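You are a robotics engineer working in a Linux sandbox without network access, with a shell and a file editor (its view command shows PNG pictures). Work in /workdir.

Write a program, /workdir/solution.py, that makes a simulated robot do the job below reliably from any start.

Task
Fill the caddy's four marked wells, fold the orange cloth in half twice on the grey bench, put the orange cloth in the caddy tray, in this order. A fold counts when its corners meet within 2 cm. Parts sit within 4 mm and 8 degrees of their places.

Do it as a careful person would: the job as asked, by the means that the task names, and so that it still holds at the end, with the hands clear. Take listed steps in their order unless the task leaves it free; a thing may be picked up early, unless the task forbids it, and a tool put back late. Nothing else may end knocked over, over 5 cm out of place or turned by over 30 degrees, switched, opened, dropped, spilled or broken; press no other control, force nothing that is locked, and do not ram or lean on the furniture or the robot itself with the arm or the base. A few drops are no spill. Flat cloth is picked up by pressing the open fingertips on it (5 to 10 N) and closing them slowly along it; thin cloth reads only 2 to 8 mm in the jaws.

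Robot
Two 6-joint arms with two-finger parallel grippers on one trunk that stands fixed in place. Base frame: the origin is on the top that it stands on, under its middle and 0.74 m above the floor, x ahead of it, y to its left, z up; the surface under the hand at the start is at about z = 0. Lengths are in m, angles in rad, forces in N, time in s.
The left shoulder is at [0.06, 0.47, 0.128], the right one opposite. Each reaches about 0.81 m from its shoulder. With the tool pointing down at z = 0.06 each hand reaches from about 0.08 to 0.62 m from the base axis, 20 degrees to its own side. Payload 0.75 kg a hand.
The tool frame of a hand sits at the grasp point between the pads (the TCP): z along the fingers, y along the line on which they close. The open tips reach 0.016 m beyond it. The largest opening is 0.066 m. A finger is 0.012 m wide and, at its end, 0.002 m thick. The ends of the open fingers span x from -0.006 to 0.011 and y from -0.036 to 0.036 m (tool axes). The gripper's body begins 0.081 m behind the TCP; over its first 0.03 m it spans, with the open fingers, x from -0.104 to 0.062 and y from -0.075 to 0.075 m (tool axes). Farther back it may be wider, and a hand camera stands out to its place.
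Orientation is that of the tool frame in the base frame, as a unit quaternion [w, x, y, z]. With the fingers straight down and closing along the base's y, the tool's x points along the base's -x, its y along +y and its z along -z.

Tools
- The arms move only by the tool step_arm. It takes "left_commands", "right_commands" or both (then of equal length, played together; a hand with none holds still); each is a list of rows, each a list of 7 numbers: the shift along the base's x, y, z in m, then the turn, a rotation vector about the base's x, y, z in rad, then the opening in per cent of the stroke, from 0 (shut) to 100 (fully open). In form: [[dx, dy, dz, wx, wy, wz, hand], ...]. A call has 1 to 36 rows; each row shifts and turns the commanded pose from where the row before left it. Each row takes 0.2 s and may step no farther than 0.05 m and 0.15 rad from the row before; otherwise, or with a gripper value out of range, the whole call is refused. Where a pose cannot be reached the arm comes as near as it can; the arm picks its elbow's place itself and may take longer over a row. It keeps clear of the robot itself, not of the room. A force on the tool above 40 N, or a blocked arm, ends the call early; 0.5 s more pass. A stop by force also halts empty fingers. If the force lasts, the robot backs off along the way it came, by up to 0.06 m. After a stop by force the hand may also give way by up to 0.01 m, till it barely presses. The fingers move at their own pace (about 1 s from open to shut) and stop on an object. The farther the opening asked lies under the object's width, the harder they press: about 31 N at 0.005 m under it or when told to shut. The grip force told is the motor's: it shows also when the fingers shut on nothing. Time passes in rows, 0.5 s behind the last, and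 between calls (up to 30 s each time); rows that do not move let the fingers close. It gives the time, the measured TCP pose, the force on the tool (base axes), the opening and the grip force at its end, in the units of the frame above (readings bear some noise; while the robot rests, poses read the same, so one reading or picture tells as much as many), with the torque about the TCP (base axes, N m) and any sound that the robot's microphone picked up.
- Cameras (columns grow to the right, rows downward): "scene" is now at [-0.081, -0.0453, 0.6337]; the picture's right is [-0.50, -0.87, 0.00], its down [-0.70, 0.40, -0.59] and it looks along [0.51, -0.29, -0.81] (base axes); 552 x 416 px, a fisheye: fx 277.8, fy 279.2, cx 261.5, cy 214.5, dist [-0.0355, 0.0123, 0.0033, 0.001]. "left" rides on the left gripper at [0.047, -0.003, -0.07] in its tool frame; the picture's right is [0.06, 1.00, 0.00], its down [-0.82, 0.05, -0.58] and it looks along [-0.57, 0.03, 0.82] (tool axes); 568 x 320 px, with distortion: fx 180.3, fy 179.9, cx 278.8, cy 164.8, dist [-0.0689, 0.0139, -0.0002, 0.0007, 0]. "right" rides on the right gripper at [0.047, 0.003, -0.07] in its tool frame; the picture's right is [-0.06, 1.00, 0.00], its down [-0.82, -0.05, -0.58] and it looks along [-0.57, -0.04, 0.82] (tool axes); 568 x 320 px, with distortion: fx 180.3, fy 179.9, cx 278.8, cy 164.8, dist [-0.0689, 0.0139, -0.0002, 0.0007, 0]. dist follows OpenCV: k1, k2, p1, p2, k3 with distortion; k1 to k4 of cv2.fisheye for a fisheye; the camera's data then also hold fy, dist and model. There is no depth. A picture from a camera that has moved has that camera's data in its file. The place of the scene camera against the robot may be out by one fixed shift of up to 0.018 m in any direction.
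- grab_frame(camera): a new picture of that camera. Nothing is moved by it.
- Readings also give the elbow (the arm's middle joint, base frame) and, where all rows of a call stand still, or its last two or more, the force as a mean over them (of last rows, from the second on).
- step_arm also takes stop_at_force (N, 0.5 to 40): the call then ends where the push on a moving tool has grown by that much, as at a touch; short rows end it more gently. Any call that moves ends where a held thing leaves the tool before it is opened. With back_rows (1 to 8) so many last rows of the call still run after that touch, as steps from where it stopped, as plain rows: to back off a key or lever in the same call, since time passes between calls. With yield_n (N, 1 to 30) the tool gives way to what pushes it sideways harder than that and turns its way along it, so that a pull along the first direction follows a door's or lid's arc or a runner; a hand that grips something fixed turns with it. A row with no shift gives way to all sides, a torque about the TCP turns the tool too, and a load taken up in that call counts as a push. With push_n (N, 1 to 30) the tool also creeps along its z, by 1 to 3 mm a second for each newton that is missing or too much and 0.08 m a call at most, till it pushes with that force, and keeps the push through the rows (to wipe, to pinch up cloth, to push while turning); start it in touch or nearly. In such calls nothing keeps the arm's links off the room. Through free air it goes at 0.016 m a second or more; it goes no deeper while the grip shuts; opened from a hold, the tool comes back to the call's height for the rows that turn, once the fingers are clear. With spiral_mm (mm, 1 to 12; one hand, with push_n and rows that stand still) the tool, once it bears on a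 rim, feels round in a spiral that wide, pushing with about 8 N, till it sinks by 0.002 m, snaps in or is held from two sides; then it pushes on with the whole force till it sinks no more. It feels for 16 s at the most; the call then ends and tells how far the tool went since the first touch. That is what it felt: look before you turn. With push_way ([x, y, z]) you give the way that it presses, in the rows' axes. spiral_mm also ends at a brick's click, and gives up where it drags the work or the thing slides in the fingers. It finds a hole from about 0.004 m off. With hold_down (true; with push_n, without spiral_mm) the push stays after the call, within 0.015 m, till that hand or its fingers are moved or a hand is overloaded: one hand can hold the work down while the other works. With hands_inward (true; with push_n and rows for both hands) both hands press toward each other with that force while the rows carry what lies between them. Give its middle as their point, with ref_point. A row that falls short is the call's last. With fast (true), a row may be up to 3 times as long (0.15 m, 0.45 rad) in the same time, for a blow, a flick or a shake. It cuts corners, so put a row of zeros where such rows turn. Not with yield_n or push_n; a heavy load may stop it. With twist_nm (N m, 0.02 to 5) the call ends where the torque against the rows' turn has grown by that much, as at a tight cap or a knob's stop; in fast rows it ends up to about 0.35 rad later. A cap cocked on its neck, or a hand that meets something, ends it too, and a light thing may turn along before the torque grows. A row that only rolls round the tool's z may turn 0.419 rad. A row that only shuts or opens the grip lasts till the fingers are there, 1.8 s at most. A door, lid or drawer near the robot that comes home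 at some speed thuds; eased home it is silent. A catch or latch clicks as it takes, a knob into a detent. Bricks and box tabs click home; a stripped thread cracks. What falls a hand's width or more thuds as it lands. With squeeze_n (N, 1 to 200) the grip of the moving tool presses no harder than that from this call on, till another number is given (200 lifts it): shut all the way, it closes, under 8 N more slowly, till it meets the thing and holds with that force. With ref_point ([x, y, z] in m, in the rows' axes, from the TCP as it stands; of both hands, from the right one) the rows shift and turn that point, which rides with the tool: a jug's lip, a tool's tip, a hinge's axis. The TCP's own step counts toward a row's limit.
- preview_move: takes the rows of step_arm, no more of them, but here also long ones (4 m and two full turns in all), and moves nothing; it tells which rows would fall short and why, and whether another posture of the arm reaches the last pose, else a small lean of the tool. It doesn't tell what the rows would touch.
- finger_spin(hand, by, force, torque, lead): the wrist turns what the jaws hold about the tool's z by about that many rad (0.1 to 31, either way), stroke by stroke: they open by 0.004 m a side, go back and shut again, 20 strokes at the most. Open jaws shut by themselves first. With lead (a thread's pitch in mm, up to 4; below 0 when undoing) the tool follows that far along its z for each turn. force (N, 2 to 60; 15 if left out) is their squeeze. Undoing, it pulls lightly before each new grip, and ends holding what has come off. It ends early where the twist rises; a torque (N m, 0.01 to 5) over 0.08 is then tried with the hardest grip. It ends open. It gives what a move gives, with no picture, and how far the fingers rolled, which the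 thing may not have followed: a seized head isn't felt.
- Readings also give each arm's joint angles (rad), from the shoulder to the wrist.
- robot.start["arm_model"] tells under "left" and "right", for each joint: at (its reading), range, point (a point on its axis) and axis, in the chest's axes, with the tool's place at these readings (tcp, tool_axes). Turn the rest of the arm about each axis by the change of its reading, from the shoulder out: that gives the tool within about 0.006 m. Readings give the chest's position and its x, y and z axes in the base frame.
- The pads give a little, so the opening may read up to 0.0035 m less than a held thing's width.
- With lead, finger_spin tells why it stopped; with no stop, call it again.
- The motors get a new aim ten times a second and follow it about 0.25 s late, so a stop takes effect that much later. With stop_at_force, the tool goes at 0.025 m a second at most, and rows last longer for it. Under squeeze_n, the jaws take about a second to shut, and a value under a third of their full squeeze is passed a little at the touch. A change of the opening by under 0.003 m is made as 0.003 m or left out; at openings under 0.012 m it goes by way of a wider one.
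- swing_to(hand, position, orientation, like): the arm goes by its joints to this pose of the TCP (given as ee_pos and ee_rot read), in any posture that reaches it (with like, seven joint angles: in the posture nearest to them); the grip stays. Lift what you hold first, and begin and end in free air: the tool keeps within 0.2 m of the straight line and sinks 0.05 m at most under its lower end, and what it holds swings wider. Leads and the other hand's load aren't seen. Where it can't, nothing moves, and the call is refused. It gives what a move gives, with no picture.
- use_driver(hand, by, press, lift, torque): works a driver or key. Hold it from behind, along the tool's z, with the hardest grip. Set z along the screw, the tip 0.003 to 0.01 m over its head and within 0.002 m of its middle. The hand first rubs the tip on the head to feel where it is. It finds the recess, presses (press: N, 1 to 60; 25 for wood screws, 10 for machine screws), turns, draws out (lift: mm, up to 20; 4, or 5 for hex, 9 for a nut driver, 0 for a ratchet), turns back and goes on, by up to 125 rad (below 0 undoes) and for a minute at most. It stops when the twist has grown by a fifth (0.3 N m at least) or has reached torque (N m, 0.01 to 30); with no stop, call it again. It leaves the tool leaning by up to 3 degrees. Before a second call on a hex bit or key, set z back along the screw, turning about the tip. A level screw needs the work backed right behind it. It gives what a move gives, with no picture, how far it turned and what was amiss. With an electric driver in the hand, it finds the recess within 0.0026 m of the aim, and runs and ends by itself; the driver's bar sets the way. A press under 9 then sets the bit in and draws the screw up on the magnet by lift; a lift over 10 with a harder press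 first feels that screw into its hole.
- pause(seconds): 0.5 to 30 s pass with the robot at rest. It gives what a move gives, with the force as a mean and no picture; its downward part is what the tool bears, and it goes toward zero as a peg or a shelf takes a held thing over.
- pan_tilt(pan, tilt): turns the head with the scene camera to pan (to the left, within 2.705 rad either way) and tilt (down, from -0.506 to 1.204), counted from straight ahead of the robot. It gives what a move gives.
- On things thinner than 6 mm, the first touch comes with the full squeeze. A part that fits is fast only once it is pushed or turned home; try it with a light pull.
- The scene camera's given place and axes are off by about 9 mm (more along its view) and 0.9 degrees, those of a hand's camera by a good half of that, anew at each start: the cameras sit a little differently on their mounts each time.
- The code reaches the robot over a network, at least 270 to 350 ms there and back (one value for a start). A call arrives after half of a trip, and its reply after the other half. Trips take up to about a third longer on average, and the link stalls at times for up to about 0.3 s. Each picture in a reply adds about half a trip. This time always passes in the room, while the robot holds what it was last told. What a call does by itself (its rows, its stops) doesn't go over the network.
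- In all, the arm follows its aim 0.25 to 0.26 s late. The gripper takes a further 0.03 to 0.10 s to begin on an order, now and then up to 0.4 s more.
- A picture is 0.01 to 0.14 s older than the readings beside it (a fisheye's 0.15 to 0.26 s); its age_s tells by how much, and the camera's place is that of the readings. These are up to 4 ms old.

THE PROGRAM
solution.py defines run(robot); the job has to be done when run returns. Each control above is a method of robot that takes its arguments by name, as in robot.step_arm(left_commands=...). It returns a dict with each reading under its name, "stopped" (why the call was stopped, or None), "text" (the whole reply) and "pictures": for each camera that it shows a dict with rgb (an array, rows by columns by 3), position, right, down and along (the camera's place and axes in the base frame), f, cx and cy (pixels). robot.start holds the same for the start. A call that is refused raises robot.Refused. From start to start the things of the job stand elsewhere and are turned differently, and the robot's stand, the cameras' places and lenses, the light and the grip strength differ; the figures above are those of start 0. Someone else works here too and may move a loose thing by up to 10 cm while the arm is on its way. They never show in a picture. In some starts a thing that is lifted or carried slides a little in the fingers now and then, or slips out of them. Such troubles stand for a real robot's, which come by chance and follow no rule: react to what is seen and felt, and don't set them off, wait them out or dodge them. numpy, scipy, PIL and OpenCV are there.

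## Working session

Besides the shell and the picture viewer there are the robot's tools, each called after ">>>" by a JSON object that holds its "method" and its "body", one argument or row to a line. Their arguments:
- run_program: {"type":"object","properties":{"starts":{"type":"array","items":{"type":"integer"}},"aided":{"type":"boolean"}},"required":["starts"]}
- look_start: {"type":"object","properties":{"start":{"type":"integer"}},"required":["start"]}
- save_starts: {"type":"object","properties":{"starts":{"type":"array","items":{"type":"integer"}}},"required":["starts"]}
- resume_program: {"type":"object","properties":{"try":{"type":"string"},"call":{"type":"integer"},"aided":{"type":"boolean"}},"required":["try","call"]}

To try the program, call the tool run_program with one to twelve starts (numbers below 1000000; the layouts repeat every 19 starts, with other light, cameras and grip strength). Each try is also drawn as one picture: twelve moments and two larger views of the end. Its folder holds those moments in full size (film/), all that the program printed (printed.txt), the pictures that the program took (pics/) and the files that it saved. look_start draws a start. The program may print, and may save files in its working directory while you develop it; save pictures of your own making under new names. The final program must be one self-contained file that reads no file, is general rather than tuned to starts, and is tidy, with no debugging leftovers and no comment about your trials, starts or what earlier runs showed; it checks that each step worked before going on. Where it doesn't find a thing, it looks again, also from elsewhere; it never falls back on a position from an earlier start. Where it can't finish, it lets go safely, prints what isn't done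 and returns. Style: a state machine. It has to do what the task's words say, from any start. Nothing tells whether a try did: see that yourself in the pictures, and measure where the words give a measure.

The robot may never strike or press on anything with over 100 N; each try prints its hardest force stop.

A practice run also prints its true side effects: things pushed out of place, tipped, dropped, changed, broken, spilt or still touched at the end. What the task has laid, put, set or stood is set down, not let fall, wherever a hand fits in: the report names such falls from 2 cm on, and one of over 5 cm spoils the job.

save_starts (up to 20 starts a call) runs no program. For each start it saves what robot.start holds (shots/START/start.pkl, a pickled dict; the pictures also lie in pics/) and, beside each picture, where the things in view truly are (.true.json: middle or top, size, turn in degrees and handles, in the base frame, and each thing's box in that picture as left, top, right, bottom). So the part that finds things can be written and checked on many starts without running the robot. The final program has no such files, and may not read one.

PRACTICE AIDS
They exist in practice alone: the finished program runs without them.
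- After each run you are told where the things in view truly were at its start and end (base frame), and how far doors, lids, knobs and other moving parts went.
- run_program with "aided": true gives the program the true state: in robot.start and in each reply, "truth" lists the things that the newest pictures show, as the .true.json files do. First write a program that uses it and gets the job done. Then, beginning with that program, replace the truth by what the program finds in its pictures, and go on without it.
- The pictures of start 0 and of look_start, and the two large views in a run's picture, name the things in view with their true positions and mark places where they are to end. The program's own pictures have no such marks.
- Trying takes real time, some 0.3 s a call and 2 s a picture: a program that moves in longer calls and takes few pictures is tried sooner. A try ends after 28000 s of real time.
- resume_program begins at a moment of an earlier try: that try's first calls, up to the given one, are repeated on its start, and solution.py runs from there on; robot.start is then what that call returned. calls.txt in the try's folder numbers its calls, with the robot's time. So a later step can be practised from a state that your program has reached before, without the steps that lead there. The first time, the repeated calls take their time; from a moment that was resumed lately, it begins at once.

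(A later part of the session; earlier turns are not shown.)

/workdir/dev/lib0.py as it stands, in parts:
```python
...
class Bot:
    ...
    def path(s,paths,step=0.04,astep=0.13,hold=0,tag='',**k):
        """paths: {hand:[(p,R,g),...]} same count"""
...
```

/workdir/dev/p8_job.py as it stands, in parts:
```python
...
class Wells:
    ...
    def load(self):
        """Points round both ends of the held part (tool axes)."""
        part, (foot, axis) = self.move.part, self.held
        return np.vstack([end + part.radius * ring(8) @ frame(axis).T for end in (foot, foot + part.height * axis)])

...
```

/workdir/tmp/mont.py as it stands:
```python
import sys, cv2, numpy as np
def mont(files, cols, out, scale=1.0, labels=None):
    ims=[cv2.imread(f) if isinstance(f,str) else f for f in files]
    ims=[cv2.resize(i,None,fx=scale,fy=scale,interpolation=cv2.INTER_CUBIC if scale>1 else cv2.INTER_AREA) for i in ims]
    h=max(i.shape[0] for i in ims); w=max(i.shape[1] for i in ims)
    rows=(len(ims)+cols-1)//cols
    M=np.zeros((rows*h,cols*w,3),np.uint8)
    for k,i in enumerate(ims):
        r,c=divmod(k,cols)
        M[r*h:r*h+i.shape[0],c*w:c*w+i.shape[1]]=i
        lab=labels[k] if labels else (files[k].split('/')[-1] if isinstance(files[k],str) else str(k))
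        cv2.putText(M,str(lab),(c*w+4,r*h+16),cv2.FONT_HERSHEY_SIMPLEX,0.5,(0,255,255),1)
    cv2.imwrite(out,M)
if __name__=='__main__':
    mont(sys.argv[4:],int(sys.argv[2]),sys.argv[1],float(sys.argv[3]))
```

```bash
cd /workdir; cat dev/x_fold.py; cat dev/p4_parts.py; sed -n 150,338p dev/p2_vision.py
```

```text
INSET = 0.018
def T(tag):
    t = truth()
    if t: log("T", tag, t["lies_open"], t["top_z"], " ".join(str(np.round(1000 * np.array(c)).astype(int)) for c in t["own_corners"]))
def own(): return np.array(truth()["own_corners"])

class X(Job):
    def __init__(self, robot):
        super().__init__(robot)
        self.rng = np.random.default_rng(int(robot.start["pictures"]["left"]["f"] * 1000)); self.style = int(self.rng.integers(2)); self.style2 = int(self.rng.integers(2))
        self.used = []

    def survey_cloth(self):
        self.outline = self.see_cloth()
        if not self.tries["cloth"]:
            gaps = np.linalg.norm(self.clutter[:, None, :2] - self.outline.points[:, :2], axis=2).min(1)
            self.clutter = self.clutter[(gaps > 0.035) & (np.linalg.norm(self.clutter[:, :2] - self.outline.middle[:2], axis=1) > 0.08)]
            self.lane = self.find_lane()
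        self.tries["cloth"] += 1
        log("AREA", round(self.outline.area / SIDE ** 2, 2)); T("survey")
        if self.tries["cloth"] > 7: return None
        c, mid, edges = own(), level(truth()["centre"]), []
        self.scene_error = mid - self.outline.middle
        for i in range(4):
            a, b = c[i], c[(i + 1) % 4]
            if np.linalg.norm(a - b) > 0.252 and max(a[2], b[2]) < 0.009:
                a, b = level(a), level(b); n = np.cross(unit(b - a), UP)
                if n @ (a - mid) < 0: a, b, n = b, a, -n
                beyond = ((self.outline.points + self.scene_error - a) @ n).max()
                if beyond < 0.03: edges.append((abs(wrap(bearing(n) - np.pi)), a, b, n))
        if not edges: return self.drag_corner
        off, a, b, n = min(edges, key=first); self.edge = (a, b, n)
        log("EDGE", a, b, np.degrees(bearing(n)))
        e = unit(b - a)
        options = [pinches(hand, Corner(1, p, unit(s * e - n)), self.obstacles()) for hand, p, s in (("left", a, 1), ("right", b, -1))]
        if off < 0.9 and all(options) and options[0][0].cost + options[1][0].cost < 3:
            self.plans = {"left": options[0][0], "right": options[1][0]}
            return self.spread_cloth
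        return self.turn_cloth

    def slide(self, hand, poses, force):
        arms = self.arms
        arms.move({hand: [(poses[0][0] + 0.009 * UP, poses[0][1])]}, 0.02, 1.0)
        arms.touch([hand], force)
        z = arms.aim[hand][0][2]
        arms.move({hand: [(level(p, z), a) for p, a in poses[1:]]}, 0.015, 0.0, push_n=force, push_way=[0, 0, -1])
        arms.aim[hand] = arms.pose[hand]
        arms.shift({hand: 0.08 * UP}, 0.03)

    def drag_corner(self):
        arms, hand, middle, options = self.arms, "left", self.outline.middle, []
        for corner, x in product(self.outline.corners(), (0.13, 0.62)):
            goal = np.array([x, self.lane, 0.0])
            gain = np.linalg.norm(goal - middle) - np.linalg.norm(corner.tip - middle)
            out = unit(corner.tip - middle) @ unit(goal - middle)
            options.append((-5 * corner.score - 50 * gain + (1 - out) ** 2 * 2, corner, goal))
        _, corner, goal = min(options, key=first)
        corner = corner._replace(tip=corner.tip + self.scene_error)
        log("DRAG", corner, goal)
        axes = tool_axes(outward(hand, corner.tip), 0.0)
        plans = {hand: Pinch(0, corner, axes)}
        try: self.sight(plans)
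        except Setback as s: log("nosight")
        spot = pinch_at(*plans[hand][1:]); axes = plans[hand].axes
        arms.opening[hand] = 0.004
        arms.move({hand: [(spot + 0.05 * UP, axes)]}, 0.02, 1.0, rest=4)
        self.slide(hand, [(spot, axes), (goal, axes)], 5)
        return self.survey_cloth

    def turn_cloth(self):
        arms, hand = self.arms, "left"; a, b, n = self.edge
        press = (a + b) / 2 - 0.035 * n
        pole, goal = press - 0.19 * n, np.array([0.17 + 0.035 + 0.19, self.lane, 0.0])
        start = bearing(-n); best = None
        for flip in (0, np.pi):
            spins = [wrap(start * (1 - t) + flip - outward(hand, press)) for t in np.linspace(0, 1, 9)]
            if best is None or np.abs(spins).max() < best[0]: best = (np.abs(spins).max(), flip)
        poses = []
        for t in np.linspace(0, 1, 7):
            yaw = start * (1 - t); axes = tool_axes(yaw + best[1]); p = pole + t * (goal - pole) - 0.19 * way(yaw)
            axes = turn(np.cross(self.tilt(hand, axes[:, 1] @ turn(outward(hand, p) * UP)) * axes[:, 1], UP)) @ axes
            poses.append((p - axes @ TIP, axes))
        log("TURN", np.degrees(start), best)
        arms.opening[hand] = STROKE
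        self.travel(hand, (poses[0][0] + 0.06 * UP, poses[0][1]))
        self.slide(hand, poses, 8)
        return self.survey_cloth

    def station(self, x, z, spin, lean=0.0, half=0.122):
        return {hand: (np.array([x, self.lane + side * half, z]), tool_axes(-side * (np.pi / 2 + spin * np.pi / 4), lean)) for hand, side in zip(HANDS, (1, -1))}
    def go(self, stations, step=0.025, **k):
        self.arms.move({hand: [s[hand] for s in stations] for hand in HANDS}, step, **k)
    def shot(self, tag, hands=()):
        arms = self.arms
        snap(arms.look("scene"), "v"); T(tag)
        log("  hands", [arms.pose[h][0] for h in HANDS], [(arms.gap(h), arms.squeeze(h)) for h in HANDS])
        for h in hands: snap(arms.look(h), "w")

    def lay(self, d, mode):
        S = lambda x, z: self.station(x0 + d * x, z, d)
        x0, end = (0.19, 0.31) if d > 0 else (0.5, 0.33)
        back = {"slow": -0.04, "swing": 0.09, "fast": 0.16}[mode]
        x = np.mean([self.arms.pose[h][0][0] for h in HANDS])
        self.go([self.station(x + np.sign(0.33 - x) * 0.08, 0.2, np.sign(x - 0.33) * 0.5), S(back, 0.33), S(back, 0.31)], 0.035, rest=8); T(f"hang {d}")
        if mode == "slow":
            self.go([S(-0.04, 0.285), S(0.08, 0.235), S(end - 0.06, 0.07), S(end, 0.035)], 0.02)
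        elif mode == "swing":
            self.go([S(0, 0.305), S(0.045, 0.285), S(0.235, 0.095), S(end, 0.04)], 0.0499, trust=0.0)
        else:
            self.go([S(0.08, 0.31), S(0, 0.31), S(0.09, 0.27), S(0.17, 0.19), S(0.24, 0.11), S(end - 0.03, 0.06), S(end, 0.04)], 0.149, trust=0.0, fast=True)
        self.go([S(end, 0.035)], 0.02)
        c = own(); low = sorted(c, key=lambda p: d * p[0])[:2]; held = sorted(c, key=lambda p: d * p[0])[2:]
        lengths = [d * (max(held, key=lambda p: s * p[1]) - max(low, key=lambda p: s * p[1]))[0] for s in (1, -1)]
        width = abs(low[0][1] - low[1][1])
        self.shot(f"LAID {d} {mode} {np.round(1000 * np.array([*lengths, width])).astype(int)}")
        self.x = x0 + d * end
        return min(lengths) > 0.245 and width > 0.25

    def spread_cloth(self):
        arms = self.arms
        if not self.pinch(self.plans):
            self.let_go(HANDS); return self.survey_cloth
        T("pinched")
        if not self.tries["study"]:
            self.tries["study"] += 1
            variants = [(d, m) for d in (1, -1) for m in ("slow", "swing", "fast")]
            for i in self.rng.permutation(6):
                self.lay(*variants[i])
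                if not all(map(self.has_cloth, HANDS)):
                    self.let_go(HANDS); return self.survey_cloth
        self.d = d = 2 * self.style - 1
        for mode in ("swing", "fast", "slow"):
            if self.lay(d, mode) and all(map(self.has_cloth, HANDS)): return self.fold_once
        self.let_go(HANDS)
        return self.survey_cloth

    def fold_once(self):
        arms, d = self.arms, self.d
        xf = self.x - d * 0.122
        self.go([self.station(xf + d * 0.07, 0.1, 0.6 * d), self.station(xf, 0.135, 0), self.station(xf - d * 0.05, 0.11, -0.6 * d), self.station(xf - d * 0.085, 0.07, -d)], 0.015)
        self.shot(f"short {d}", HANDS)
        t = sorted(own(), key=lambda p: p[2]); low, high = (sorted(u, key=lambda p: -p[1]) for u in (t[:2], t[2:]))
        arms.shift({hand: level(a - b, 0.026 - arms.aim[hand][0][2]) for hand, a, b in zip(HANDS, low, high)}, 0.01); T("down")
        log("  hands", [arms.pose[h][0] for h in HANDS])
        for h in HANDS: snap(arms.look(h), "w")
        arms.grip({hand: 0.035 for hand in HANDS}, 3)
        arms.shift({hand: 0.08 * UP for hand in HANDS}, 0.02)
        for h in HANDS: snap(arms.look(h), "w")
        self.outline = self.see_cloth(); T("FOLD1")
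        return self.fold_twice

    def edge_pinch(self, hand, middle, inward, style):
        arms = self.arms
        yaw = bearing(inward) + (np.pi / 2 if style else 0)
        yaw += np.pi * (abs(wrap(yaw - outward(hand, middle))) > np.pi / 2)
        lean = next((l for l in (0, 0.15, 0.3, 0.45) if reachable(hand, middle + 0.016 * UP, tool_axes(yaw, l), 0.575)), 0.5)
        axes = tool_axes(yaw, lean)
        axes = turn(np.cross(self.tilt(hand, axes[:, 1] @ turn(outward(hand, middle) * UP)) * axes[:, 1], UP)) @ axes
        jaws = 0.05 if style else 0.04
        spot = middle + (0.008 if style else 0.016) * inward - axes @ TIP
        arms.opening[hand] = jaws
        self.travel(hand, (spot + 0.06 * UP, axes)); snap(arms.look(hand), "w")
        arms.move({hand: [(spot + 0.012 * UP, axes)]}, 0.012, 1.0)
        arms.settle({hand: spot + 0.012 * UP}, np.zeros(3), np.array([0.003, 0.003, 0.006]))
        arms.touch([hand], 7); snap(arms.look(hand), "w"); T("touch")
        for ramp in ((*np.linspace(jaws, 0.012, 8)[1:], 0.0), (0.0,), (0.0,)):
            try: arms.press({hand: ramp}, 7); break
            except Setback: pass
        T("closed")
        arms.shift({hand: 0.035 * UP + 0.015 * inward}, 0.015); snap(arms.look(hand), "w")
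        log("EDGEPINCH", hand, style, arms.gap(hand), arms.squeeze(hand)); T("lifted")
        if not self.has_cloth(hand): self.let_go([hand]); return None
        return axes

    def ends(self):
        t = np.array(truth()["corners"]) * [1, 1, 0]; t = t[np.argsort(t[:, 1])]
        return t[2:].mean(0), t[:2].mean(0)

    def fold_twice(self):
        arms, hand = self.arms, "left"
        for style in (self.style2, 1 - self.style2, self.style2):
            left, right = self.ends(); along = unit(right - left)
            axes = self.edge_pinch(hand, left, along, style)
            if axes is not None: break
        else: return None
        c = own(); c = c[np.argsort(c[:, 1])]; now = c[:2].mean(0)
        mid = right - 0.135 * along
        arms.move({hand: [(mid - 0.06 * along + 0.1 * UP, axes), (mid + 0.13 * UP, axes)]}, 0.015); self.shot("top2", [hand])
        arms.move({hand: [(mid + 0.05 * along + 0.11 * UP, axes), (mid + 0.085 * along + 0.075 * UP, axes)]}, 0.015); self.shot("short2", [hand])
        arms.move({hand: [(mid + 0.118 * along + 0.034 * UP, axes)]}, 0.01); self.shot("down2", [hand])
        arms.grip({hand: 0.04}, 3); arms.shift({hand: 0.08 * UP}, 0.02); snap(arms.look(hand), "w")
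        self.outline = self.see_cloth(); T("FOLD2")
        return self.transfer

    def transfer(self):
        arms, hand = self.arms, "right"
        for style in (self.style2, 1 - self.style2, self.style2):
            left, right = self.ends()
            axes = self.edge_pinch(hand, right, unit(left - right), style)
            if axes is not None: break
        else: return None
        tray = self.caddy.at(Caddy.TRAY); t = truth("caddy tray")
        if t: tray = np.array(t["top"] if "top" in t else t["centre"])
        along = min((s * self.caddy.axes[:, 0] for s in (1, -1)), key=lambda v: v[1]); along = unit(level(along))
        axes = turn(wrap(bearing(along) - bearing(right - left)) * UP) @ axes
        arms.move({hand: [(level(right + 0.4 * (left - right), 0.19), axes), (level(tray - 0.12 * along, 0.19), axes)]}, 0.025, rest=3); self.shot("hang3", [hand])
        arms.move({hand: [(level(tray - 0.06 * along, 0.16), axes), (level(tray + 0.02 * along, 0.07), axes), (level(tray + 0.055 * along, 0.036), axes)]}, 0.015); self.shot("down3", [hand])
        arms.grip({hand: 0.03}, 3); arms.shift({hand: 0.1 * UP}, 0.02); snap(arms.look(hand), "w")
        self.park(); self.arms.head(-0.2, 1.05); self.shot("END")

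    def run(self):
        state = self.survey
        while state and self.tries["setback"] < 4:
            log("== STATE", state.__name__, self.arms.reply["t"], self.move and self.move.part.name)
            try: state = state()
            except Setback as setback:
                log("SETBACK", setback)
                self.tries["setback"] += 1
                if state.__name__ in ("fold_twice", "transfer"): return
                state = self.free_cloth if self.tries["cloth"] else self.recover

def run(robot):
    X(Spy(robot)).run()
# ---------------------------------------------------------------- planning a part's move

Move = namedtuple("Move", "cost part hand pick place goal")
PAD = np.array([0.003, 0.0, 0.0])           # middle of the pads, tool axes


def grasp_at(part, pose, axes):
    """The TCP that has the pads on a part; on a lying one the tips stay off the bench."""
    tcp = pose.foot + part.grip * pose.axis - axes @ PAD
    return tcp + UP * max(0.0, 0.021 - tcp[2])


def grasp_cost(hand, part, pose, axes, obstacles):
    """Lower for more room round the hand and a more natural posture; infinite where it cannot be done."""
    tcp = grasp_at(part, pose, axes)
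    if not (reachable(hand, tcp, axes) and reachable(hand, tcp + 0.1 * UP, axes)):
        return np.inf
    points = tcp + hand_points(part.width + 0.02) @ axes.T
    room = min(clearance(points, obstacles), 0.01 + points[:, 2].min())
    if room < 0.003:
        return np.inf
    strain = 0 if reachable(hand, tcp, axes, 0.555) else 0.5
    return max(0.0, 0.025 - room) ** 2 / 1e-4 + 0.4 * spin_of(hand, (tcp, axes)) ** 2 + strain


def best_grasp(hand, part, pose, lean, obstacles):
    """The cheapest tool axes that hold the part as they would hold a standing one with that lean."""
    if pose.axis[2] > 0.7:
        options = [tool_axes(outward(hand, pose.foot) + spin, lean) for spin in np.arange(-2.4, 2.5, 0.2)]
    else:
        options = [tool_axes(bearing(pose.axis), lean - np.pi / 2)]
    near = obstacles[np.linalg.norm(obstacles[:, :2] - pose.foot[:2], axis=1) < 0.22 + obstacles[:, 2]]
    near = np.vstack([near, POLE])
    return min(((grasp_cost(hand, part, pose, axes, near), axes) for axes in options), key=first)


def plan_move(part, pose, goals, hands, leans, obstacles):
    """The cheapest way to take a part from its pose to one of the goals."""
    best = Move(np.inf, part, None, None, None, None)
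    for hand in hands:
        for lean in leans:
            cost, pick = best_grasp(hand, part, pose, lean, obstacles)
            cost += 3 * (lean - leans[0]) ** 2
            for goal in goals:
                if cost < best.cost:
                    more, place = best_grasp(hand, part, goal, lean, obstacles)
                    if cost + more < best.cost:
                        best = Move(cost + more, part, hand, pick, place, goal)
    return best


def footprint(part, pose):
    """The part as obstacles."""
    spots = pose.foot + pose.axis * np.linspace(0, part.height, 5)[:, None]
    return np.c_[spots[:, :2], np.full(5, part.radius), spots[:, 2] + part.radius * (1 - pose.axis[2])]


def free_spots(obstacles, caddy, wish, count):
    """Places on the bare bench with room round them, near the place wished for and apart from one another."""
    spots = np.array([[x, y, 0.0] for x in np.arange(0.16, 0.6, 0.02) for y in np.arange(-0.34, 0.36, 0.02)])
    spots = spots[(np.abs(caddy.local(spots)[:, :2]) > [Caddy.HALF_X, Caddy.HALF_Y]).any(1)]
    room = (np.linalg.norm(spots[:, None, :2] - obstacles[:, :2], axis=2) - obstacles[:, 2]).min(1)
    chosen = []
    for index in np.argsort(np.linalg.norm(spots - wish, axis=1) - 6 * np.minimum(room, 0.07)):
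        if room[index] > 0.03 and all(np.linalg.norm(spots[index] - spot) > 0.06 for spot in chosen):
            chosen.append(spots[index])
    return chosen[:count]

            spot = view.on_plane(middle, self.radius if lying else along)[0]
            pixel = np.linalg.norm(spot - view.origin) / view.focal[0]
            if area * pixel ** 2 > 8e-5 and 0 < spot[0] < WALL_X and doubt(spot) < 1:
                poses = [Pose(spot - along * axis, axis) for axis in (ring(24) if lying else [UP])]
                _, rough = max((self.slide(view, pose, 0.032, 0.004) for pose in poses), key=first)
                score, pose = self.slide(view, rough, 0.006, 0.001)
                best = max(best, (score - doubt(spot), pose), key=first)
        return best

    def match(self, view, pose, reach):
        points, pixels, normals, inner, outer = self.edges(view, pose)
        if len(points) == 0:
            return points, pixels, normals, np.zeros(0, bool)
        found, fall = view.snap(view.rgb, pixels, normals, reach)
        good = fall > 0.07
        for colour in set(self.colours) - {""}:
            before, behind = (view.holds(view.mask(colour, 0.5), found + s * normals) for s in (-2.5, 2.5))
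            good &= np.where(inner == colour, before, True) & np.where(outer == colour, behind, True)
        free = view.holds(view.free, pixels) & view.holds(view.free, found)
        return points[free], found[free], normals[free], good[free]

    def agreement(self, view, pose):
        """The share of the part's edges that the picture shows where the pose has them."""
        points, found, _, good = self.match(view, pose, 2)
        misses = np.linalg.norm(view.project(pose.foot + points @ frame(pose.axis).T) - found, axis=1)
        return (good & (misses < 1.0)).sum() / max(len(good), 40)

    def fit(self, view, pose, prior):
        """Fits the edges, with prior(pose) as further residuals; gives the share that agree, and the pose."""
        for reach in (8, 5, 3, 2):
            points, found, normals, good = self.match(view, pose, reach)
            if good.sum() < 20:
                return 0.0, pose
            axes, middle = frame(pose.axis), pose.foot + pose.axis * self.height / 2
            arms, found, normals = (points[good] - UP * self.height / 2) @ axes.T, found[good], normals[good]

            def moved(x):
                tilt = turn(axes[:, :2] @ x[3:])
                axis = tilt @ axes[:, 2]
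                return Pose(middle + x[:3] - axis * self.height / 2, axis), middle + x[:3] + arms @ tilt.T

            def misses(x):
                return ((view.project(moved(x)[1]) - found) * normals).sum(1)

            pose = moved(robust_fit(misses, lambda x: prior(moved(x)[0]), 5, reach))[0]
        return self.agreement(view, pose), pose


def robust_fit(misses, prior, count, reach):
    """A few Gauss-Newton steps on pixel misses that may hold outliers, and on residuals that hold none."""
    x = np.zeros(count)
    for scale in (reach, reach / 2, reach / 4, reach / 5):
        weights = 0.4 / np.sqrt(1 + (misses(x) / max(scale, 0.5)) ** 2)
        rows = np.array([np.r_[weights * misses(x + dx), prior(x + dx)]
                         for dx in np.vstack([np.zeros(count), 1e-5 * np.eye(count)])])
        x = x - np.linalg.lstsq((rows[1:] - rows[0]).T / 1e-5, rows[0], rcond=None)[0]
    return x


PARTS = (
    Part("spray bottle", 0, 0.055, ("blue",), [
        (-0.1, 0, "blue"), (0, 15.1, "blue"), (1.5, 16.6, "blue"), (31.8, 16.6, "white"), (58.4, 16.6, "blue"),
        (65.3, 16.6, "blue"), (74.5, 10.2, "white"), (85.8, 10.2, "white"), (85.9, 6.7, "white"),
        (99.9, 6.7, "white"), (100, 0, "")]),
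    Part("lens brush", 1, 0.051, ("brown", "black"), [
        (-0.1, 0, "black"), (0, 9.2, "black"), (1.5, 10.7, "black"), (53.5, 10.7, "black"), (54.3, 9.2, "white"),
        (67.8, 9.2, "white"), (67.9, 8.2, "brown"), (89.5, 11.5, "brown"), (95.7, 6.5, "brown"), (95.8, 0, "")]),
    Part("swab tube", 2, 0.052, ("green",), [
        (-0.1, 0, "white"), (0, 12.4, "white"), (1.5, 13.6, "white"), (66.9, 13.6, "green"), (67, 14.2, "green"),
        (79.6, 14.2, "green"), (80.5, 13.2, "green"), (80.6, 0, "")]),
    Part("air duster", 3, 0.060, ("red",), [
        (-0.1, 0, "red"), (0, 16.7, "red"), (1.5, 18.2, "red"), (35.6, 18.2, "white"), (66.1, 18.2, "red"),
        (78, 18.2, "red"), (86.6, 10.7, "black"), (89.5, 10.7, "black"), (89.6, 5.8, "black"),
        (99.9, 5.8, "black"), (100, 0, "")]),
)


# ---------------------------------------------------------------- the caddy

class Caddy:
    """The caddy's pose. Its x runs along the wells, its y from the tray to the wells; the origin is on the bench."""

    HALF_X, HALF_Y, BLOCK_Y, TOP, WALL, FLOOR = 0.1, 0.1225, 0.0675, 0.028, 0.021, 0.004
    WELLS = np.array([[x, 0.0984, 0.028] for x in (-0.0742, -0.0252, 0.0209, 0.0731)])
    RADII = (0.0179, 0.0124, 0.0150, 0.0194)
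    TRAY = np.array([0.0, -0.0275, 0.004])

    def __init__(self, origin, axes):
        self.origin, self.axes, self.yaw = origin, axes, bearing(axes[:, 0])

    def at(self, local):
        return self.origin + np.asarray(local) @ self.axes.T

    def local(self, points):
        return (points - self.origin) @ self.axes

    def seat(self, part):
        """The pose of a part that stands in its well."""
        return Pose(self.at(level(self.WELLS[part.well], self.FLOOR)), self.axes[:, 2])

    def mouth(self, view, part):
        """The pixels that show the inside of a part's well."""
        pixels = view.project(self.at(self.WELLS[part.well] + (self.RADII[part.well] + 0.003) * ring(16)))
        cover = np.zeros((view.height, view.width), np.uint8)
        return cv2.fillConvexPoly(cover, np.int32(hull(pixels.clip(-2000, 2000))), 1) > 0

    def outline(self, z=0.0, margin=0.0):
        return self.at([[x * (self.HALF_X + margin), y * (self.HALF_Y + margin), z]
                        for x, y in ((-1, -1), (1, -1), (1, 1), (-1, 1))])

    @classmethod
    def search(cls, view, middle, yaws, spread):
        """Matches the teal outline and the dark wells from above; gives the fit (1 at best) and the caddy."""
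        teal = view.mask("teal") & view.free
        if teal.sum() < 300:
            return 0.0, None
        wide, tight = Plan(middle, 0.18 + spread, 0.003, cls.TOP), Plan(middle, 0.18, 0.003, cls.TOP)
        body = wide.lay(view, 1.0 * teal - (view.mask("white") & view.free))
        dark = wide.lay(view, teal & (view.val < 0.6 * np.percentile(view.val[teal], 70)))
        best = (0.0, None)
        for yaw in yaws:
            guess = cls(level(middle), turn(yaw * UP))
            corners = np.vstack([guess.outline(), guess.outline(cls.TOP)])
            shape = tight.fill(hull(view.origin + (corners - view.origin) * (
                (cls.TOP - view.origin[2]) / (corners[:, 2:] - view.origin[2]))))
            wells = sum(tight.fill(guess.at(c + r * ring(20))) for c, r in zip(cls.WELLS, cls.RADII))
            score = (cv2.matchTemplate(body, np.float32(shape), cv2.TM_CCORR)
                     + 3 * cv2.matchTemplate(dark, np.float32(wells - 0.05 * shape), cv2.TM_CCORR))
            _, top, _, cell = cv2.minMaxLoc(score / (shape.sum() + 3 * wells.sum()))
            if top > best[0]:
                best = (top, cls(level(wide.place(np.array(cell) + tight.size // 2)), guess.axes))
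        return best

    def edges(self, eye):
        """Points on the top edges (own axes), the way that leads off each, and what is seen beyond it."""
        around = ring(36)
        points = [c + r * around for c, r in zip(self.WELLS, self.RADII)]
        away, beyond = [-around] * 4, ["well"] * 4 * len(around)
        x, y, block = self.HALF_X, self.HALF_Y, self.BLOCK_Y
        sides = [([-x, y], [x, y], self.TOP, 40), ([x, -y - 0.001], [-x, -y - 0.001], self.WALL, 14),
                 ([-x, block], [-x, y], self.TOP, 12), ([x, y], [x, block], self.TOP, 12),
                 ([-x, -y], [-x, 0.05], self.WALL, 14), ([x, 0.05], [x, -y], self.WALL, 14)]
        for a, b, z, count in sides:
            a, b = level(a, z), level(b, z)
            out = np.cross(UP, unit(b - a))
            if (eye - a) @ out < 0 or z == self.TOP:
                points.append(a + (b - a) * np.linspace(0.06, 0.94, count)[:, None])
                away.append(np.tile(out, (count, 1)))
                beyond += ["bench" if (eye - a) @ out < 0 else "side"] * count
        return np.vstack(points), np.vstack(away), np.array(beyond)

    def match(self, view, reach):
        points, away, beyond = self.edges(self.local(view.origin))
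        pixels, normals = view.normals(self.at(points), np.cross(UP, away) @ self.axes.T, away @ self.axes.T)
        teal, found, good = view.mask("teal", 0.7), pixels.copy(), np.zeros(len(points), bool)
        for kind, signal, least, behind, step in (("well", view.rgb[..., 1], 0.05, view.val < 0.6, 1.0),
                                                  ("bench", -view.rgb[..., 0], 0.1, view.mask("white"), 4.0),
                                                  ("side", view.rgb, 0.05, teal, 2.5)):
            these = beyond == kind
            if these.any():
                found[these], fall = view.snap(signal, pixels[these], normals[these], reach)
                good[these] = (fall > least) & view.holds(behind, found[these] + step * normals[these])
        good &= view.holds(teal, found - 2.5 * normals) & view.inside(pixels, 3)
        good &= view.holds(view.free, pixels) & view.holds(view.free, found + normals)
        return points[good], found[good], normals[good]

    def fit(self, view, well, leeway):
        """Fits the edges, the given well being off by about leeway; gives the number that agree, and the caddy."""
        caddy, pivot = self, self.WELLS[well]
        for reach in (10, 7, 5, 3, 2) if leeway > 0.003 else (5, 3, 2):
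            points, found, normals = caddy.match(view, reach)
            if len(points) < 8:
                return 0, self

            def moved(x):
                axes = turn(x[3:]) @ caddy.axes
                return Caddy(caddy.at(pivot) + x[:3] - axes @ pivot, axes)

            def misses(x):
                return ((view.project(moved(x).at(points)) - found) * normals).sum(1)

            def prior(x):
                other = moved(x)
                return np.r_[other.at(pivot) - self.at(pivot), 0.2 * turn_between(self.axes, other.axes)] / leeway

            shift = robust_fit(misses, prior, 6, reach)
            agree, caddy = (np.abs(misses(shift)) < 0.8).sum(), moved(shift)
        return agree, caddy
```

```bash
cd /workdir; ls runs | tail -15; cat tmp/s.sh tmp/l.sh tmp/m.sh; cat tmp/ld.py; cat tmp/rounds.py; grep -h -E "T (LAID|short|down|FOLD1)|hands" runs/021_start0/log.txt | tail -22 | cut -c1-200; grep -h -E "T (LAID|short|down|FOLD1)|hands" runs/021_start18/log.txt | tail -18 | cut -c1-200
```

```text
019_start6
019_start9
020_start0
021_start0
021_start1
021_start10
021_start11
021_start12
021_start16
021_start18
021_start2
021_start4
021_start5
021_start6
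021_start9
#!/bin/bash
# summary of a run: s.sh prefix [regex]
for d in /workdir/runs/$1_start*; do echo "--- $(basename $d): $(grep -c . $d/calls.txt) calls, $(tail -1 $d/calls.txt | cut -d' ' -f2) s"; grep -E "${2:-SETBACK}" $d/log.txt | sed 's/np.float64//g; s/array//g; s/Pose(foot=//; s/, axis=/ /' | tr -s ' ' | cut -c1-${3:-110} | awk '{printf "%s | ", $0} END {print ""}'; grep -A8 Traceback $d/printed.txt | tail -5; done
#!/bin/bash
cd /workdir; for d in runs/$1; do echo "--- $d"; grep -E "${2:-SETBACK|PINCH|STATE}" $d/log.txt | sed 's/np.float64//g; s/array//g' | tr -s ' ' | cut -c1-${3:-150}; grep -A12 Traceback $d/printed.txt | tail -6; done
#!/bin/bash
# m.sh "run glob" letters cols scale [first] [count]
cd /workdir; L=""; for d in runs/$1; do L="$L $(ls $d/[$2]0*.jpg | sort -t/ -k3.2 | tail -n +${5:-1} | head -${6:-40})"; done; python tmp/mont.py tmp/a.png $3 $4 $L
import sys,glob,pickle,json,time; sys.path.insert(0,'/workdir/tmp')
from mont import mont
for f in sorted(glob.glob('/workdir/dev/p[1-9]*.py')): exec(compile(open(f).read(),f,'exec'))
np.set_printoptions(precision=4,suppress=True,linewidth=200)
NAMES=['small spray bottle','lens brush','swab tube','air duster can']
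def q2m(q): return Rotation.from_quat([*q[1:],q[0]]).as_matrix()
def frames(run):
    last=None
    for d in pickle.load(open(run+'/data.pkl','rb')):
        if 'left_ee_pos' in d['r']: last=d['r']
        if d['name']=='grab_frame':
            c=d['k']['camera']; yield c,d['r']['pictures'][c],last,d
def bgr(v): return np.ascontiguousarray(np.uint8(np.clip(v.rgb*170,0,255))[...,::-1])
def dots(im,px,c=(0,0,255),k=1):
    for p in px: cv2.circle(im,(int((p[0]+.5)*k),int((p[1]+.5)*k)),0 if k<2 else 1,c,-1)
import sys,glob,cv2,re,numpy as np
sys.path.insert(0,'/workdir/tmp')
from mont import mont
pre,cols,scale=sys.argv[1],int(sys.argv[2]),float(sys.argv[3]); fs=[];lb=[]
for s in sys.argv[4:]:
    r=f'/workdir/runs/{pre}_start{s}'; L=open(r+'/log.txt').read()
    f=sorted(glob.glob(r+'/s0*.jpg'))[:cols]
    for x in f:
        im=cv2.imread(x); n=int(x[-8:-4]); px=lambda p:(int(210-(p[1]-.12)/.72*420),int(210-(p[0]-.36)/.72*420))
        m=re.search(rf'#{n} DRAG.*?\[([^]]*)\].*\[([^]]*)\]',L)
        if m: cv2.arrowedLine(im,px(np.array(m[1].replace(',',' ').split(),float)),px(np.array(m[2].replace(',',' ').split(),float)),(0,0,255),1,tipLength=0.05)
        fs.append(im[:390,30:390])
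    fs+=[np.zeros((390,360,3),np.uint8)]*(cols-len(f)); lb+=[f'{s}:{x[-7:-4]}' for x in f]+['']*(cols-len(f))
mont(fs,cols*(2 if cols<5 else 1),'/workdir/tmp/a.png',scale,lb)
#217 T LAID 1 fast [248 226 278] 0.82 0.045 [ 279 -132    1] [258 146   1] [506 159  28] [505 -98  37]
#217   hands [array([0.499 , 0.1522, 0.0339]), array([ 0.5002, -0.0905,  0.041 ])] [(0.0015, 31.5), (0.0019, 5.6)]
#221 T LAID 1 slow [250 218 277] 0.81 0.041 [ 286 -138    1] [257 139   1] [506 160  29] [ 503 -100   33]
#221   hands [array([0.4991, 0.1532, 0.0343]), array([ 0.4983, -0.0924,  0.0359])] [(0.0015, 30.9), (0.0019, 5.2)]
#241 T LAID 1 swing [237 216 271] 0.81 0.037 [ 504 -102    9] [495 143  27] [258 156   1] [ 288 -115    1]
#241   hands [array([0.4979, 0.146 , 0.0403]), array([ 0.4995, -0.0937,  0.0211])] [(0.0012, 14.9), (0.0019, 6.2)]
#245 T LAID 1 fast [248 247 277] 0.86 0.037 [ 507 -100   25] [496 147  23] [248 158   2] [ 260 -119    1]
#245   hands [array([0.4985, 0.1511, 0.0359]), array([ 0.5028, -0.0923,  0.0375])] [(0.0012, 14.7), (0.0019, 6.4)]
#247 T short 1 0.54 0.066 [289 -98  56] [297 148  55] [248 157   3] [ 258 -119    1]
#247   hands [array([0.2965, 0.1528, 0.0675]), array([ 0.2927, -0.0906,  0.0668])] [(0.0009, 14.9), (0.0019, 6.2)]
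#250 T down 0.49 0.025 [ 258 -120   14] [247 156  13] [242 156   3] [ 256 -120    1]
#250   hands [array([0.2463, 0.1615, 0.0251]), array([ 0.2611, -0.1118,  0.025 ])]
#259 T FOLD1 0.5 0.018 [ 262 -122    6] [243 153   4] [242 156   2] [ 254 -120    1]
#271   hands [array([0.3135, 0.0161, 0.132 ]), array([ 0.251 , -0.4656,  0.2592])] [(0.0031, 6.0), (0.0347, 0.0)]
#274 T short2 0.23 0.074 [ 265 -111    4] [273 -43  47] [316 -15  22] [ 256 -109    1]
#274   hands [array([ 0.3164, -0.0685,  0.0747]), array([ 0.2509, -0.4656,  0.2592])] [(0.0031, 5.8), (0.0347, 0.1)]
#277 T down2 0.21 0.041 [ 261 -113    4] [273 -90  36] [307 -37  14] [ 256 -109    1]
#277   hands [array([ 0.3166, -0.1001,  0.034 ]), array([ 0.2509, -0.4656,  0.2593])] [(0.0031, 6.2), (0.0347, 0.1)]
#296   hands [array([0.2191, 0.4961, 0.265 ]), array([ 0.3706, -0.164 ,  0.1843])] [(0.04, 0.1), (0.0047, 31.2)]
#299 T down3 0.35 0.057 [ 319 -137    6] [ 338 -348   32] [ 380 -282   40] [ 319 -139    8]
#299   hands [array([0.2193, 0.4963, 0.2654]), array([ 0.4028, -0.338 ,  0.0455])] [(0.04, 0.1), (0.0047, 31.3)]
#306   hands [array([0.2193, 0.4965, 0.2656]), array([ 0.2536, -0.4685,  0.2588])] [(0.04, 0.1), (0.0304, 0.1)]
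#215 T LAID 1 fast [245 261 273] 0.89 0.039 [ 509 -111   34] [ 248 -100    1] [265 173  11] [510 151  23]
#215   hands [array([0.5032, 0.1421, 0.0338]), array([ 0.5019, -0.1017,  0.0372])] [(0.0015, 28.4), (0.0013, 28.4)]
#219 T LAID 1 slow [246 261 273] 0.89 0.037 [ 505 -111   32] [ 244 -103    1] [258 170  11] [504 151  22]
#219   hands [array([0.4975, 0.1426, 0.0334]), array([ 0.4981, -0.1021,  0.0349])] [(0.0013, 27.8), (0.0013, 28.1)]
#221 T short 1 0.51 0.069 [ 289 -113   63] [ 243 -102    1] [257 169  11] [287 154  58]
#221   hands [array([0.2953, 0.144 , 0.0683]), array([ 0.2967, -0.1036,  0.0658])] [(0.0013, 28.5), (0.0013, 28.7)]
#224 T down 0.49 0.034 [ 243 -101   30] [ 243 -102    1] [257 169  11] [257 168  17]
#224   hands [array([0.2647, 0.157 , 0.0272]), array([ 0.2505, -0.0914,  0.0332])]
#233 T FOLD1 0.5 0.019 [234 -89  19] [ 243 -102    1] [255 170   9] [270 169   3]
#245   hands [array([0.3118, 0.0291, 0.1326]), array([ 0.2555, -0.4711,  0.2585])] [(0.0029, 4.8), (0.0354, 0.0)]
#248 T short2 0.29 0.07 [235 -74  14] [246 -84   1] [214  73   1] [308 -37  24]
#248   hands [array([ 0.3087, -0.054 ,  0.0746]), array([ 0.2555, -0.4711,  0.2586])] [(0.0029, 4.2), (0.0354, 0.0)]
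#251 T down2 0.26 0.034 [235 -74  14] [245 -85   1] [226  62   1] [302 -63   4]
#251   hands [array([ 0.3054, -0.087 ,  0.0346]), array([ 0.2554, -0.4711,  0.2587])] [(0.0029, 4.0), (0.0354, 0.0)]
#270   hands [array([0.2216, 0.4945, 0.2658]), array([ 0.3745, -0.1835,  0.1864])] [(0.0398, 0.0), (0.0029, 27.8)]
#273 T down3 0.34 0.064 [ 268 -210    7] [ 294 -134    1] [ 292 -281   34] [ 375 -349   23]
#273   hands [array([0.2217, 0.4945, 0.2658]), array([ 0.3959, -0.3601,  0.0449])] [(0.0398, 0.0), (0.0029, 27.7)]
#280   hands [array([0.2217, 0.4945, 0.2659]), array([ 0.2533, -0.4684,  0.2599])] [(0.0398, 0.1), (0.0297, 0.2)]
```

```bash
cd /workdir; python - <<'E'
import pickle
f=open('runs/021_start0/data.pkl','rb');L=[]
while True:
    try:L.append(pickle.load(f))
    except EOFError:break
for n in (1,245,259):
    t=[t for t in L[n-1]['r'].get('truth') or [] if 'cloth' in t['name']]
    print(n,L[n-1]['name'],t)
print([t for t in L[1]['r']['truth'] if 'cadd' in t['name']])
E
ls runs/021_start0 | tail -40 | tr '\n' ' '; ls runs/021_start0/pics | tail -5
```

```text
1 step_arm [{'name': 'orange cloth', 'centre': [0.376, 0.066, 0.02], 'corners': [[0.321, 0.141, 0.009], [0.349, -0.022, 0.001], [0.472, 0.026, 0.007], [0.476, 0.121, 0.001]], 'top_z': 0.059, 'own_corners': [[0.321, 0.141, 0.009], [0.358, 0.075, 0.003], [0.33, 0.041, 0.01], [0.476, 0.121, 0.001]], 'lies_open': 0.26}]
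245 grab_frame [{'name': 'orange cloth', 'centre': [0.383, 0.021, 0.004], 'corners': [[0.248, 0.158, 0.002], [0.26, -0.119, 0.001], [0.507, -0.1, 0.025], [0.496, 0.147, 0.023]], 'top_z': 0.037, 'own_corners': [[0.507, -0.1, 0.025], [0.496, 0.147, 0.023], [0.248, 0.158, 0.002], [0.26, -0.119, 0.001]], 'lies_open': 0.86}]
259 grab_frame [{'name': 'orange cloth', 'centre': [0.311, 0.019, 0.003], 'corners': [[0.242, 0.156, 0.002], [0.254, -0.12, 0.001], [0.382, -0.118, 0.013], [0.376, 0.161, 0.001]], 'top_z': 0.018, 'own_corners': [[0.262, -0.122, 0.006], [0.243, 0.153, 0.004], [0.242, 0.156, 0.002], [0.254, -0.12, 0.001]], 'lies_open': 0.5}]
[{'name': 'teal caddy', 'centre': [0.366, -0.29, 0.014], 'size': [0.2, 0.245, 0.028], 'yaw': 100.0, 'tilt': 0, 'foot_top_z': [0.0, 0.028]}, {'name': 'caddy tray', 'top': [0.393, -0.285, 0.004], 'size': [0.19, 0.18], 'yaw': 100.0}]
s0259.jpg s0284.jpg solution.py v0189.jpg v0193.jpg v0197.jpg v0201.jpg v0205.jpg v0209.jpg v0213.jpg v0217.jpg v0221.jpg v0241.jpg v0245.jpg v0247.jpg v0271.jpg v0274.jpg v0277.jpg v0296.jpg v0299.jpg v0306.jpg w0248.jpg w0249.jpg w0251.jpg w0252.jpg w0255.jpg w0256.jpg w0261.jpg w0266.jpg w0269.jpg w0272.jpg w0275.jpg w0278.jpg w0281.jpg w0286.jpg w0291.jpg w0294.jpg w0297.jpg w0300.jpg w0303.jpg 335_right.png
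338_right.json
338_right.png
341_scene.json
341_scene.png
```

```bash
cd /workdir; ls runs/021_start18 | grep -E "^[sw]02" | tr '\n' ' '; python tmp/mont.py tmp/a.png 3 1.0 runs/021_start0/w0255.jpg runs/021_start0/w0256.jpg runs/021_start0/s0259.jpg runs/021_start18/w0229.jpg runs/021_start18/w0230.jpg runs/021_start18/s0233.jpg; cat tmp/mont.py
```

```text
s0233.jpg s0258.jpg w0222.jpg w0223.jpg w0225.jpg w0226.jpg w0229.jpg w0230.jpg w0235.jpg w0240.jpg w0243.jpg w0246.jpg w0249.jpg w0252.jpg w0255.jpg w0260.jpg w0265.jpg w0268.jpg w0271.jpg w0274.jpg w0277.jpg import sys, cv2, numpy as np
def mont(files, cols, out, scale=1.0, labels=None):
    ims=[cv2.imread(f) if isinstance(f,str) else f for f in files]
    ims=[cv2.resize(i,None,fx=scale,fy=scale,interpolation=cv2.INTER_CUBIC if scale>1 else cv2.INTER_AREA) for i in ims]
    h=max(i.shape[0] for i in ims); w=max(i.shape[1] for i in ims)
    rows=(len(ims)+cols-1)//cols
    M=np.zeros((rows*h,cols*w,3),np.uint8)
    for k,i in enumerate(ims):
        r,c=divmod(k,cols)
        M[r*h:r*h+i.shape[0],c*w:c*w+i.shape[1]]=i
        lab=labels[k] if labels else (files[k].split('/')[-1] if isinstance(files[k],str) else str(k))
        cv2.putText(M,str(lab),(c*w+4,r*h+16),cv2.FONT_HERSHEY_SIMPLEX,0.5,(0,255,255),1)
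    cv2.imwrite(out,M)
if __name__=='__main__':
    mont(sys.argv[4:],int(sys.argv[2]),sys.argv[1],float(sys.argv[3]))
```

View /workdir/tmp/a.png

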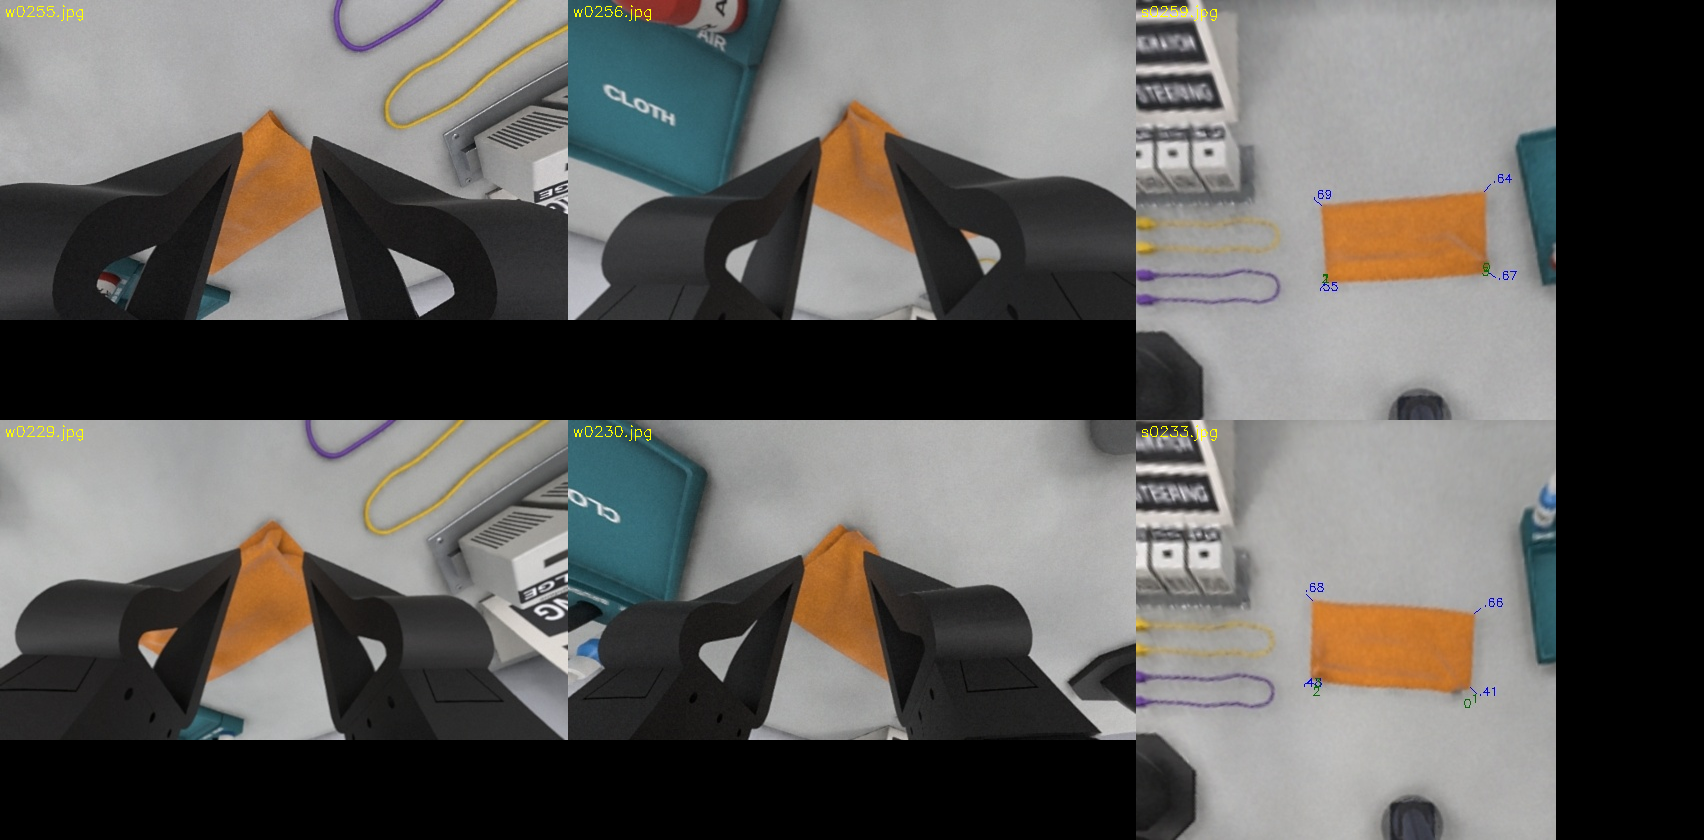

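```bash
cd /workdir; cat > tmp/ds.py <<'E'
# dataset of scene pictures of the cloth (hands parked) with truth
exec(open('/workdir/tmp/ld.py').read())
import os,re
from PIL import Image
def load(run):
    f=open(run+'/data.pkl','rb');L=[]
    while True:
        try:L.append(pickle.load(f))
        except EOFError:break
    return L
def shots(run, letter='s'):
    L=load(run); ns={int(x[-8:-4]) for x in glob.glob(run+f'/{letter}0*.jpg')}
    pics=sorted(glob.glob(run+'/pics/*.json'),key=lambda p:int(os.path.basename(p).split('_')[0]))
    pics=[p for p in pics if 'true' not in p]
    js=[(p,json.load(open(p))) for p in pics]
    out=[];k=0
    for d in L:
        for c,p in d['r']['pictures'].items():
            cand=[(q,j) for q,j in js if q.endswith(c+'.json')]
            d.setdefault('files',{})
        pass
    return L,ns,js
if __name__=='__main__':
    L,ns,js=shots('/workdir/runs/021_start0')
    print(sorted(ns)); print([os.path.basename(p) for p,j in js][:40]); print(js[5][1])
    print([(d['n'],d['name'],list(d['r']['pictures'])) for d in L if d['r']['pictures']][:30])
E
python tmp/ds.py; head -20 runs/021_start0/calls.txt | cut -c1-150
```

```text
[114, 127, 141, 150, 159, 173, 226, 259, 284]
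['000_left.json', '000_scene.json', '000_right.json', '004_scene.json', '007_right.json', '009_right.json', '015_right.json', '018_right.json', '020_right.json', '023_right.json', '028_right.json', '030_right.json', '038_scene.json', '041_right.json', '043_right.json', '050_right.json', '053_right.json', '055_right.json', '060_right.json', '063_right.json', '071_scene.json', '074_right.json', '076_right.json', '082_right.json', '085_right.json', '087_right.json', '092_right.json', '097_right.json', '100_right.json', '103_right.json', '110_scene.json', '112_right.json', '114_right.json', '120_right.json', '123_right.json', '125_right.json', '129_right.json', '131_right.json', '138_scene.json', '140_scene.json']
{'position': [0.2338, -0.1036, 0.1687], 'right': [-0.999, 0.0442, 0.0061], 'down': [0.0374, 0.7534, 0.6565], 'along': [0.0245, 0.6561, -0.7543], 'f': 180.3, 'cx': 278.8, 'cy': 164.8, 'fy': 179.9, 'dist': [-0.0689, 0.0139, -0.0002, 0.0007, 0], 'model': 'radial', 'age_s': 0.128}
[(3, 'grab_frame', ['scene']), (5, 'grab_frame', ['right']), (7, 'grab_frame', ['right']), (12, 'grab_frame', ['right']), (14, 'grab_frame', ['right']), (16, 'grab_frame', ['right']), (18, 'grab_frame', ['right']), (22, 'grab_frame', ['right']), (24, 'grab_frame', ['right']), (30, 'grab_frame', ['scene']), (32, 'grab_frame', ['right']), (34, 'grab_frame', ['right']), (40, 'grab_frame', ['right']), (42, 'grab_frame', ['right']), (44, 'grab_frame', ['right']), (48, 'grab_frame', ['right']), (50, 'grab_frame', ['right']), (56, 'grab_frame', ['scene']), (58, 'grab_frame', ['right']), (60, 'grab_frame', ['right']), (65, 'grab_frame', ['right']), (67, 'grab_frame', ['right']), (69, 'grab_frame', ['right']), (73, 'grab_frame', ['right']), (77, 'grab_frame', ['right']), (80, 'grab_frame', ['right']),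 (82, 'grab_frame', ['right']), (88, 'grab_frame', ['scene']), (90, 'grab_frame', ['right']), (92, 'grab_frame', ['right'])]
1 4.3 s step_arm
2 6.0 s pan_tilt
3 6.3 s grab_frame
4 12.4 s step_arm
5 12.7 s grab_frame
6 15.0 s step_arm
7 15.2 s grab_frame
8 17.5 s step_arm
9 18.9 s step_arm
10 20.3 s step_arm
11 21.9 s step_arm
12 22.2 s grab_frame
13 25.4 s step_arm
14 25.7 s grab_frame
15 28.3 s step_arm
16 28.6 s grab_frame
17 31.1 s step_arm
18 31.4 s grab_frame
19 33.5 s step_arm
20 35.3 s step_arm
```

```bash
cd /workdir; cat > tmp/ds.py <<'E'
# dataset of pictures (k-th grab_frame <-> k-th saved picture) with truth
exec(open('/workdir/tmp/ld.py').read())
import os,re
from PIL import Image
def load(run):
    f=open(run+'/data.pkl','rb');L=[]
    while True:
        try:L.append(pickle.load(f))
        except EOFError:break
    return L
def shots(run, letter='s'):
    """yields n, camera, shot, truth, last readings for the debug pictures of that letter"""
    L=load(run); ns={int(x[-8:-4]) for x in glob.glob(run+f'/{letter}0*.jpg')}
    pics=sorted([p for p in glob.glob(run+'/pics/*.json') if 'true' not in p],key=lambda p:int(os.path.basename(p).split('_')[0]))
    js=[(p,json.load(open(p))) for p in pics if not os.path.basename(p).startswith('000')]
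    k=0;last=None
    for d in L:
        if 'left_ee_pos' in d['r']: last=d['r']
        if d['name']=='grab_frame':
            c=d['k']['camera']; p=d['r']['pictures'][c]
            while k<len(js) and not(js[k][0].endswith(c+'.json') and np.allclose(js[k][1]['position'],p['position'],atol=2e-4)): k+=1
            if k>=len(js): return
            if d['n'] in ns: yield d['n'],c,dict(p,rgb=np.array(Image.open(js[k][0][:-4]+'png').convert('RGB'))),d['r'].get('truth'),last
            k+=1
def cloth(t): return next((x for x in t or [] if x['name']=='orange cloth'),None)
E
cat > tmp/t1.py <<'E'
exec(open('/workdir/tmp/ds.py').read())
D=[]
for run in sorted(glob.glob('/workdir/runs/01[5-9]_start*')+glob.glob('/workdir/runs/021_start*')):
    if not os.path.exists(run+'/data.pkl'): continue
    try:
        for n,c,shot,t,_ in shots(run):
            if c=='scene' and cloth(t): D.append((os.path.basename(run),n,shot,cloth(t)))
    except Exception as e: print(run,e)
print(len(D), Counter(d[0][:3] for d in D)); pickle.dump(D,open('/workdir/tmp/scene_ds.pkl','wb'))
E
python tmp/t1.py
```

```text
143 Counter({'021': 85, '019': 54, '017': 4})
```

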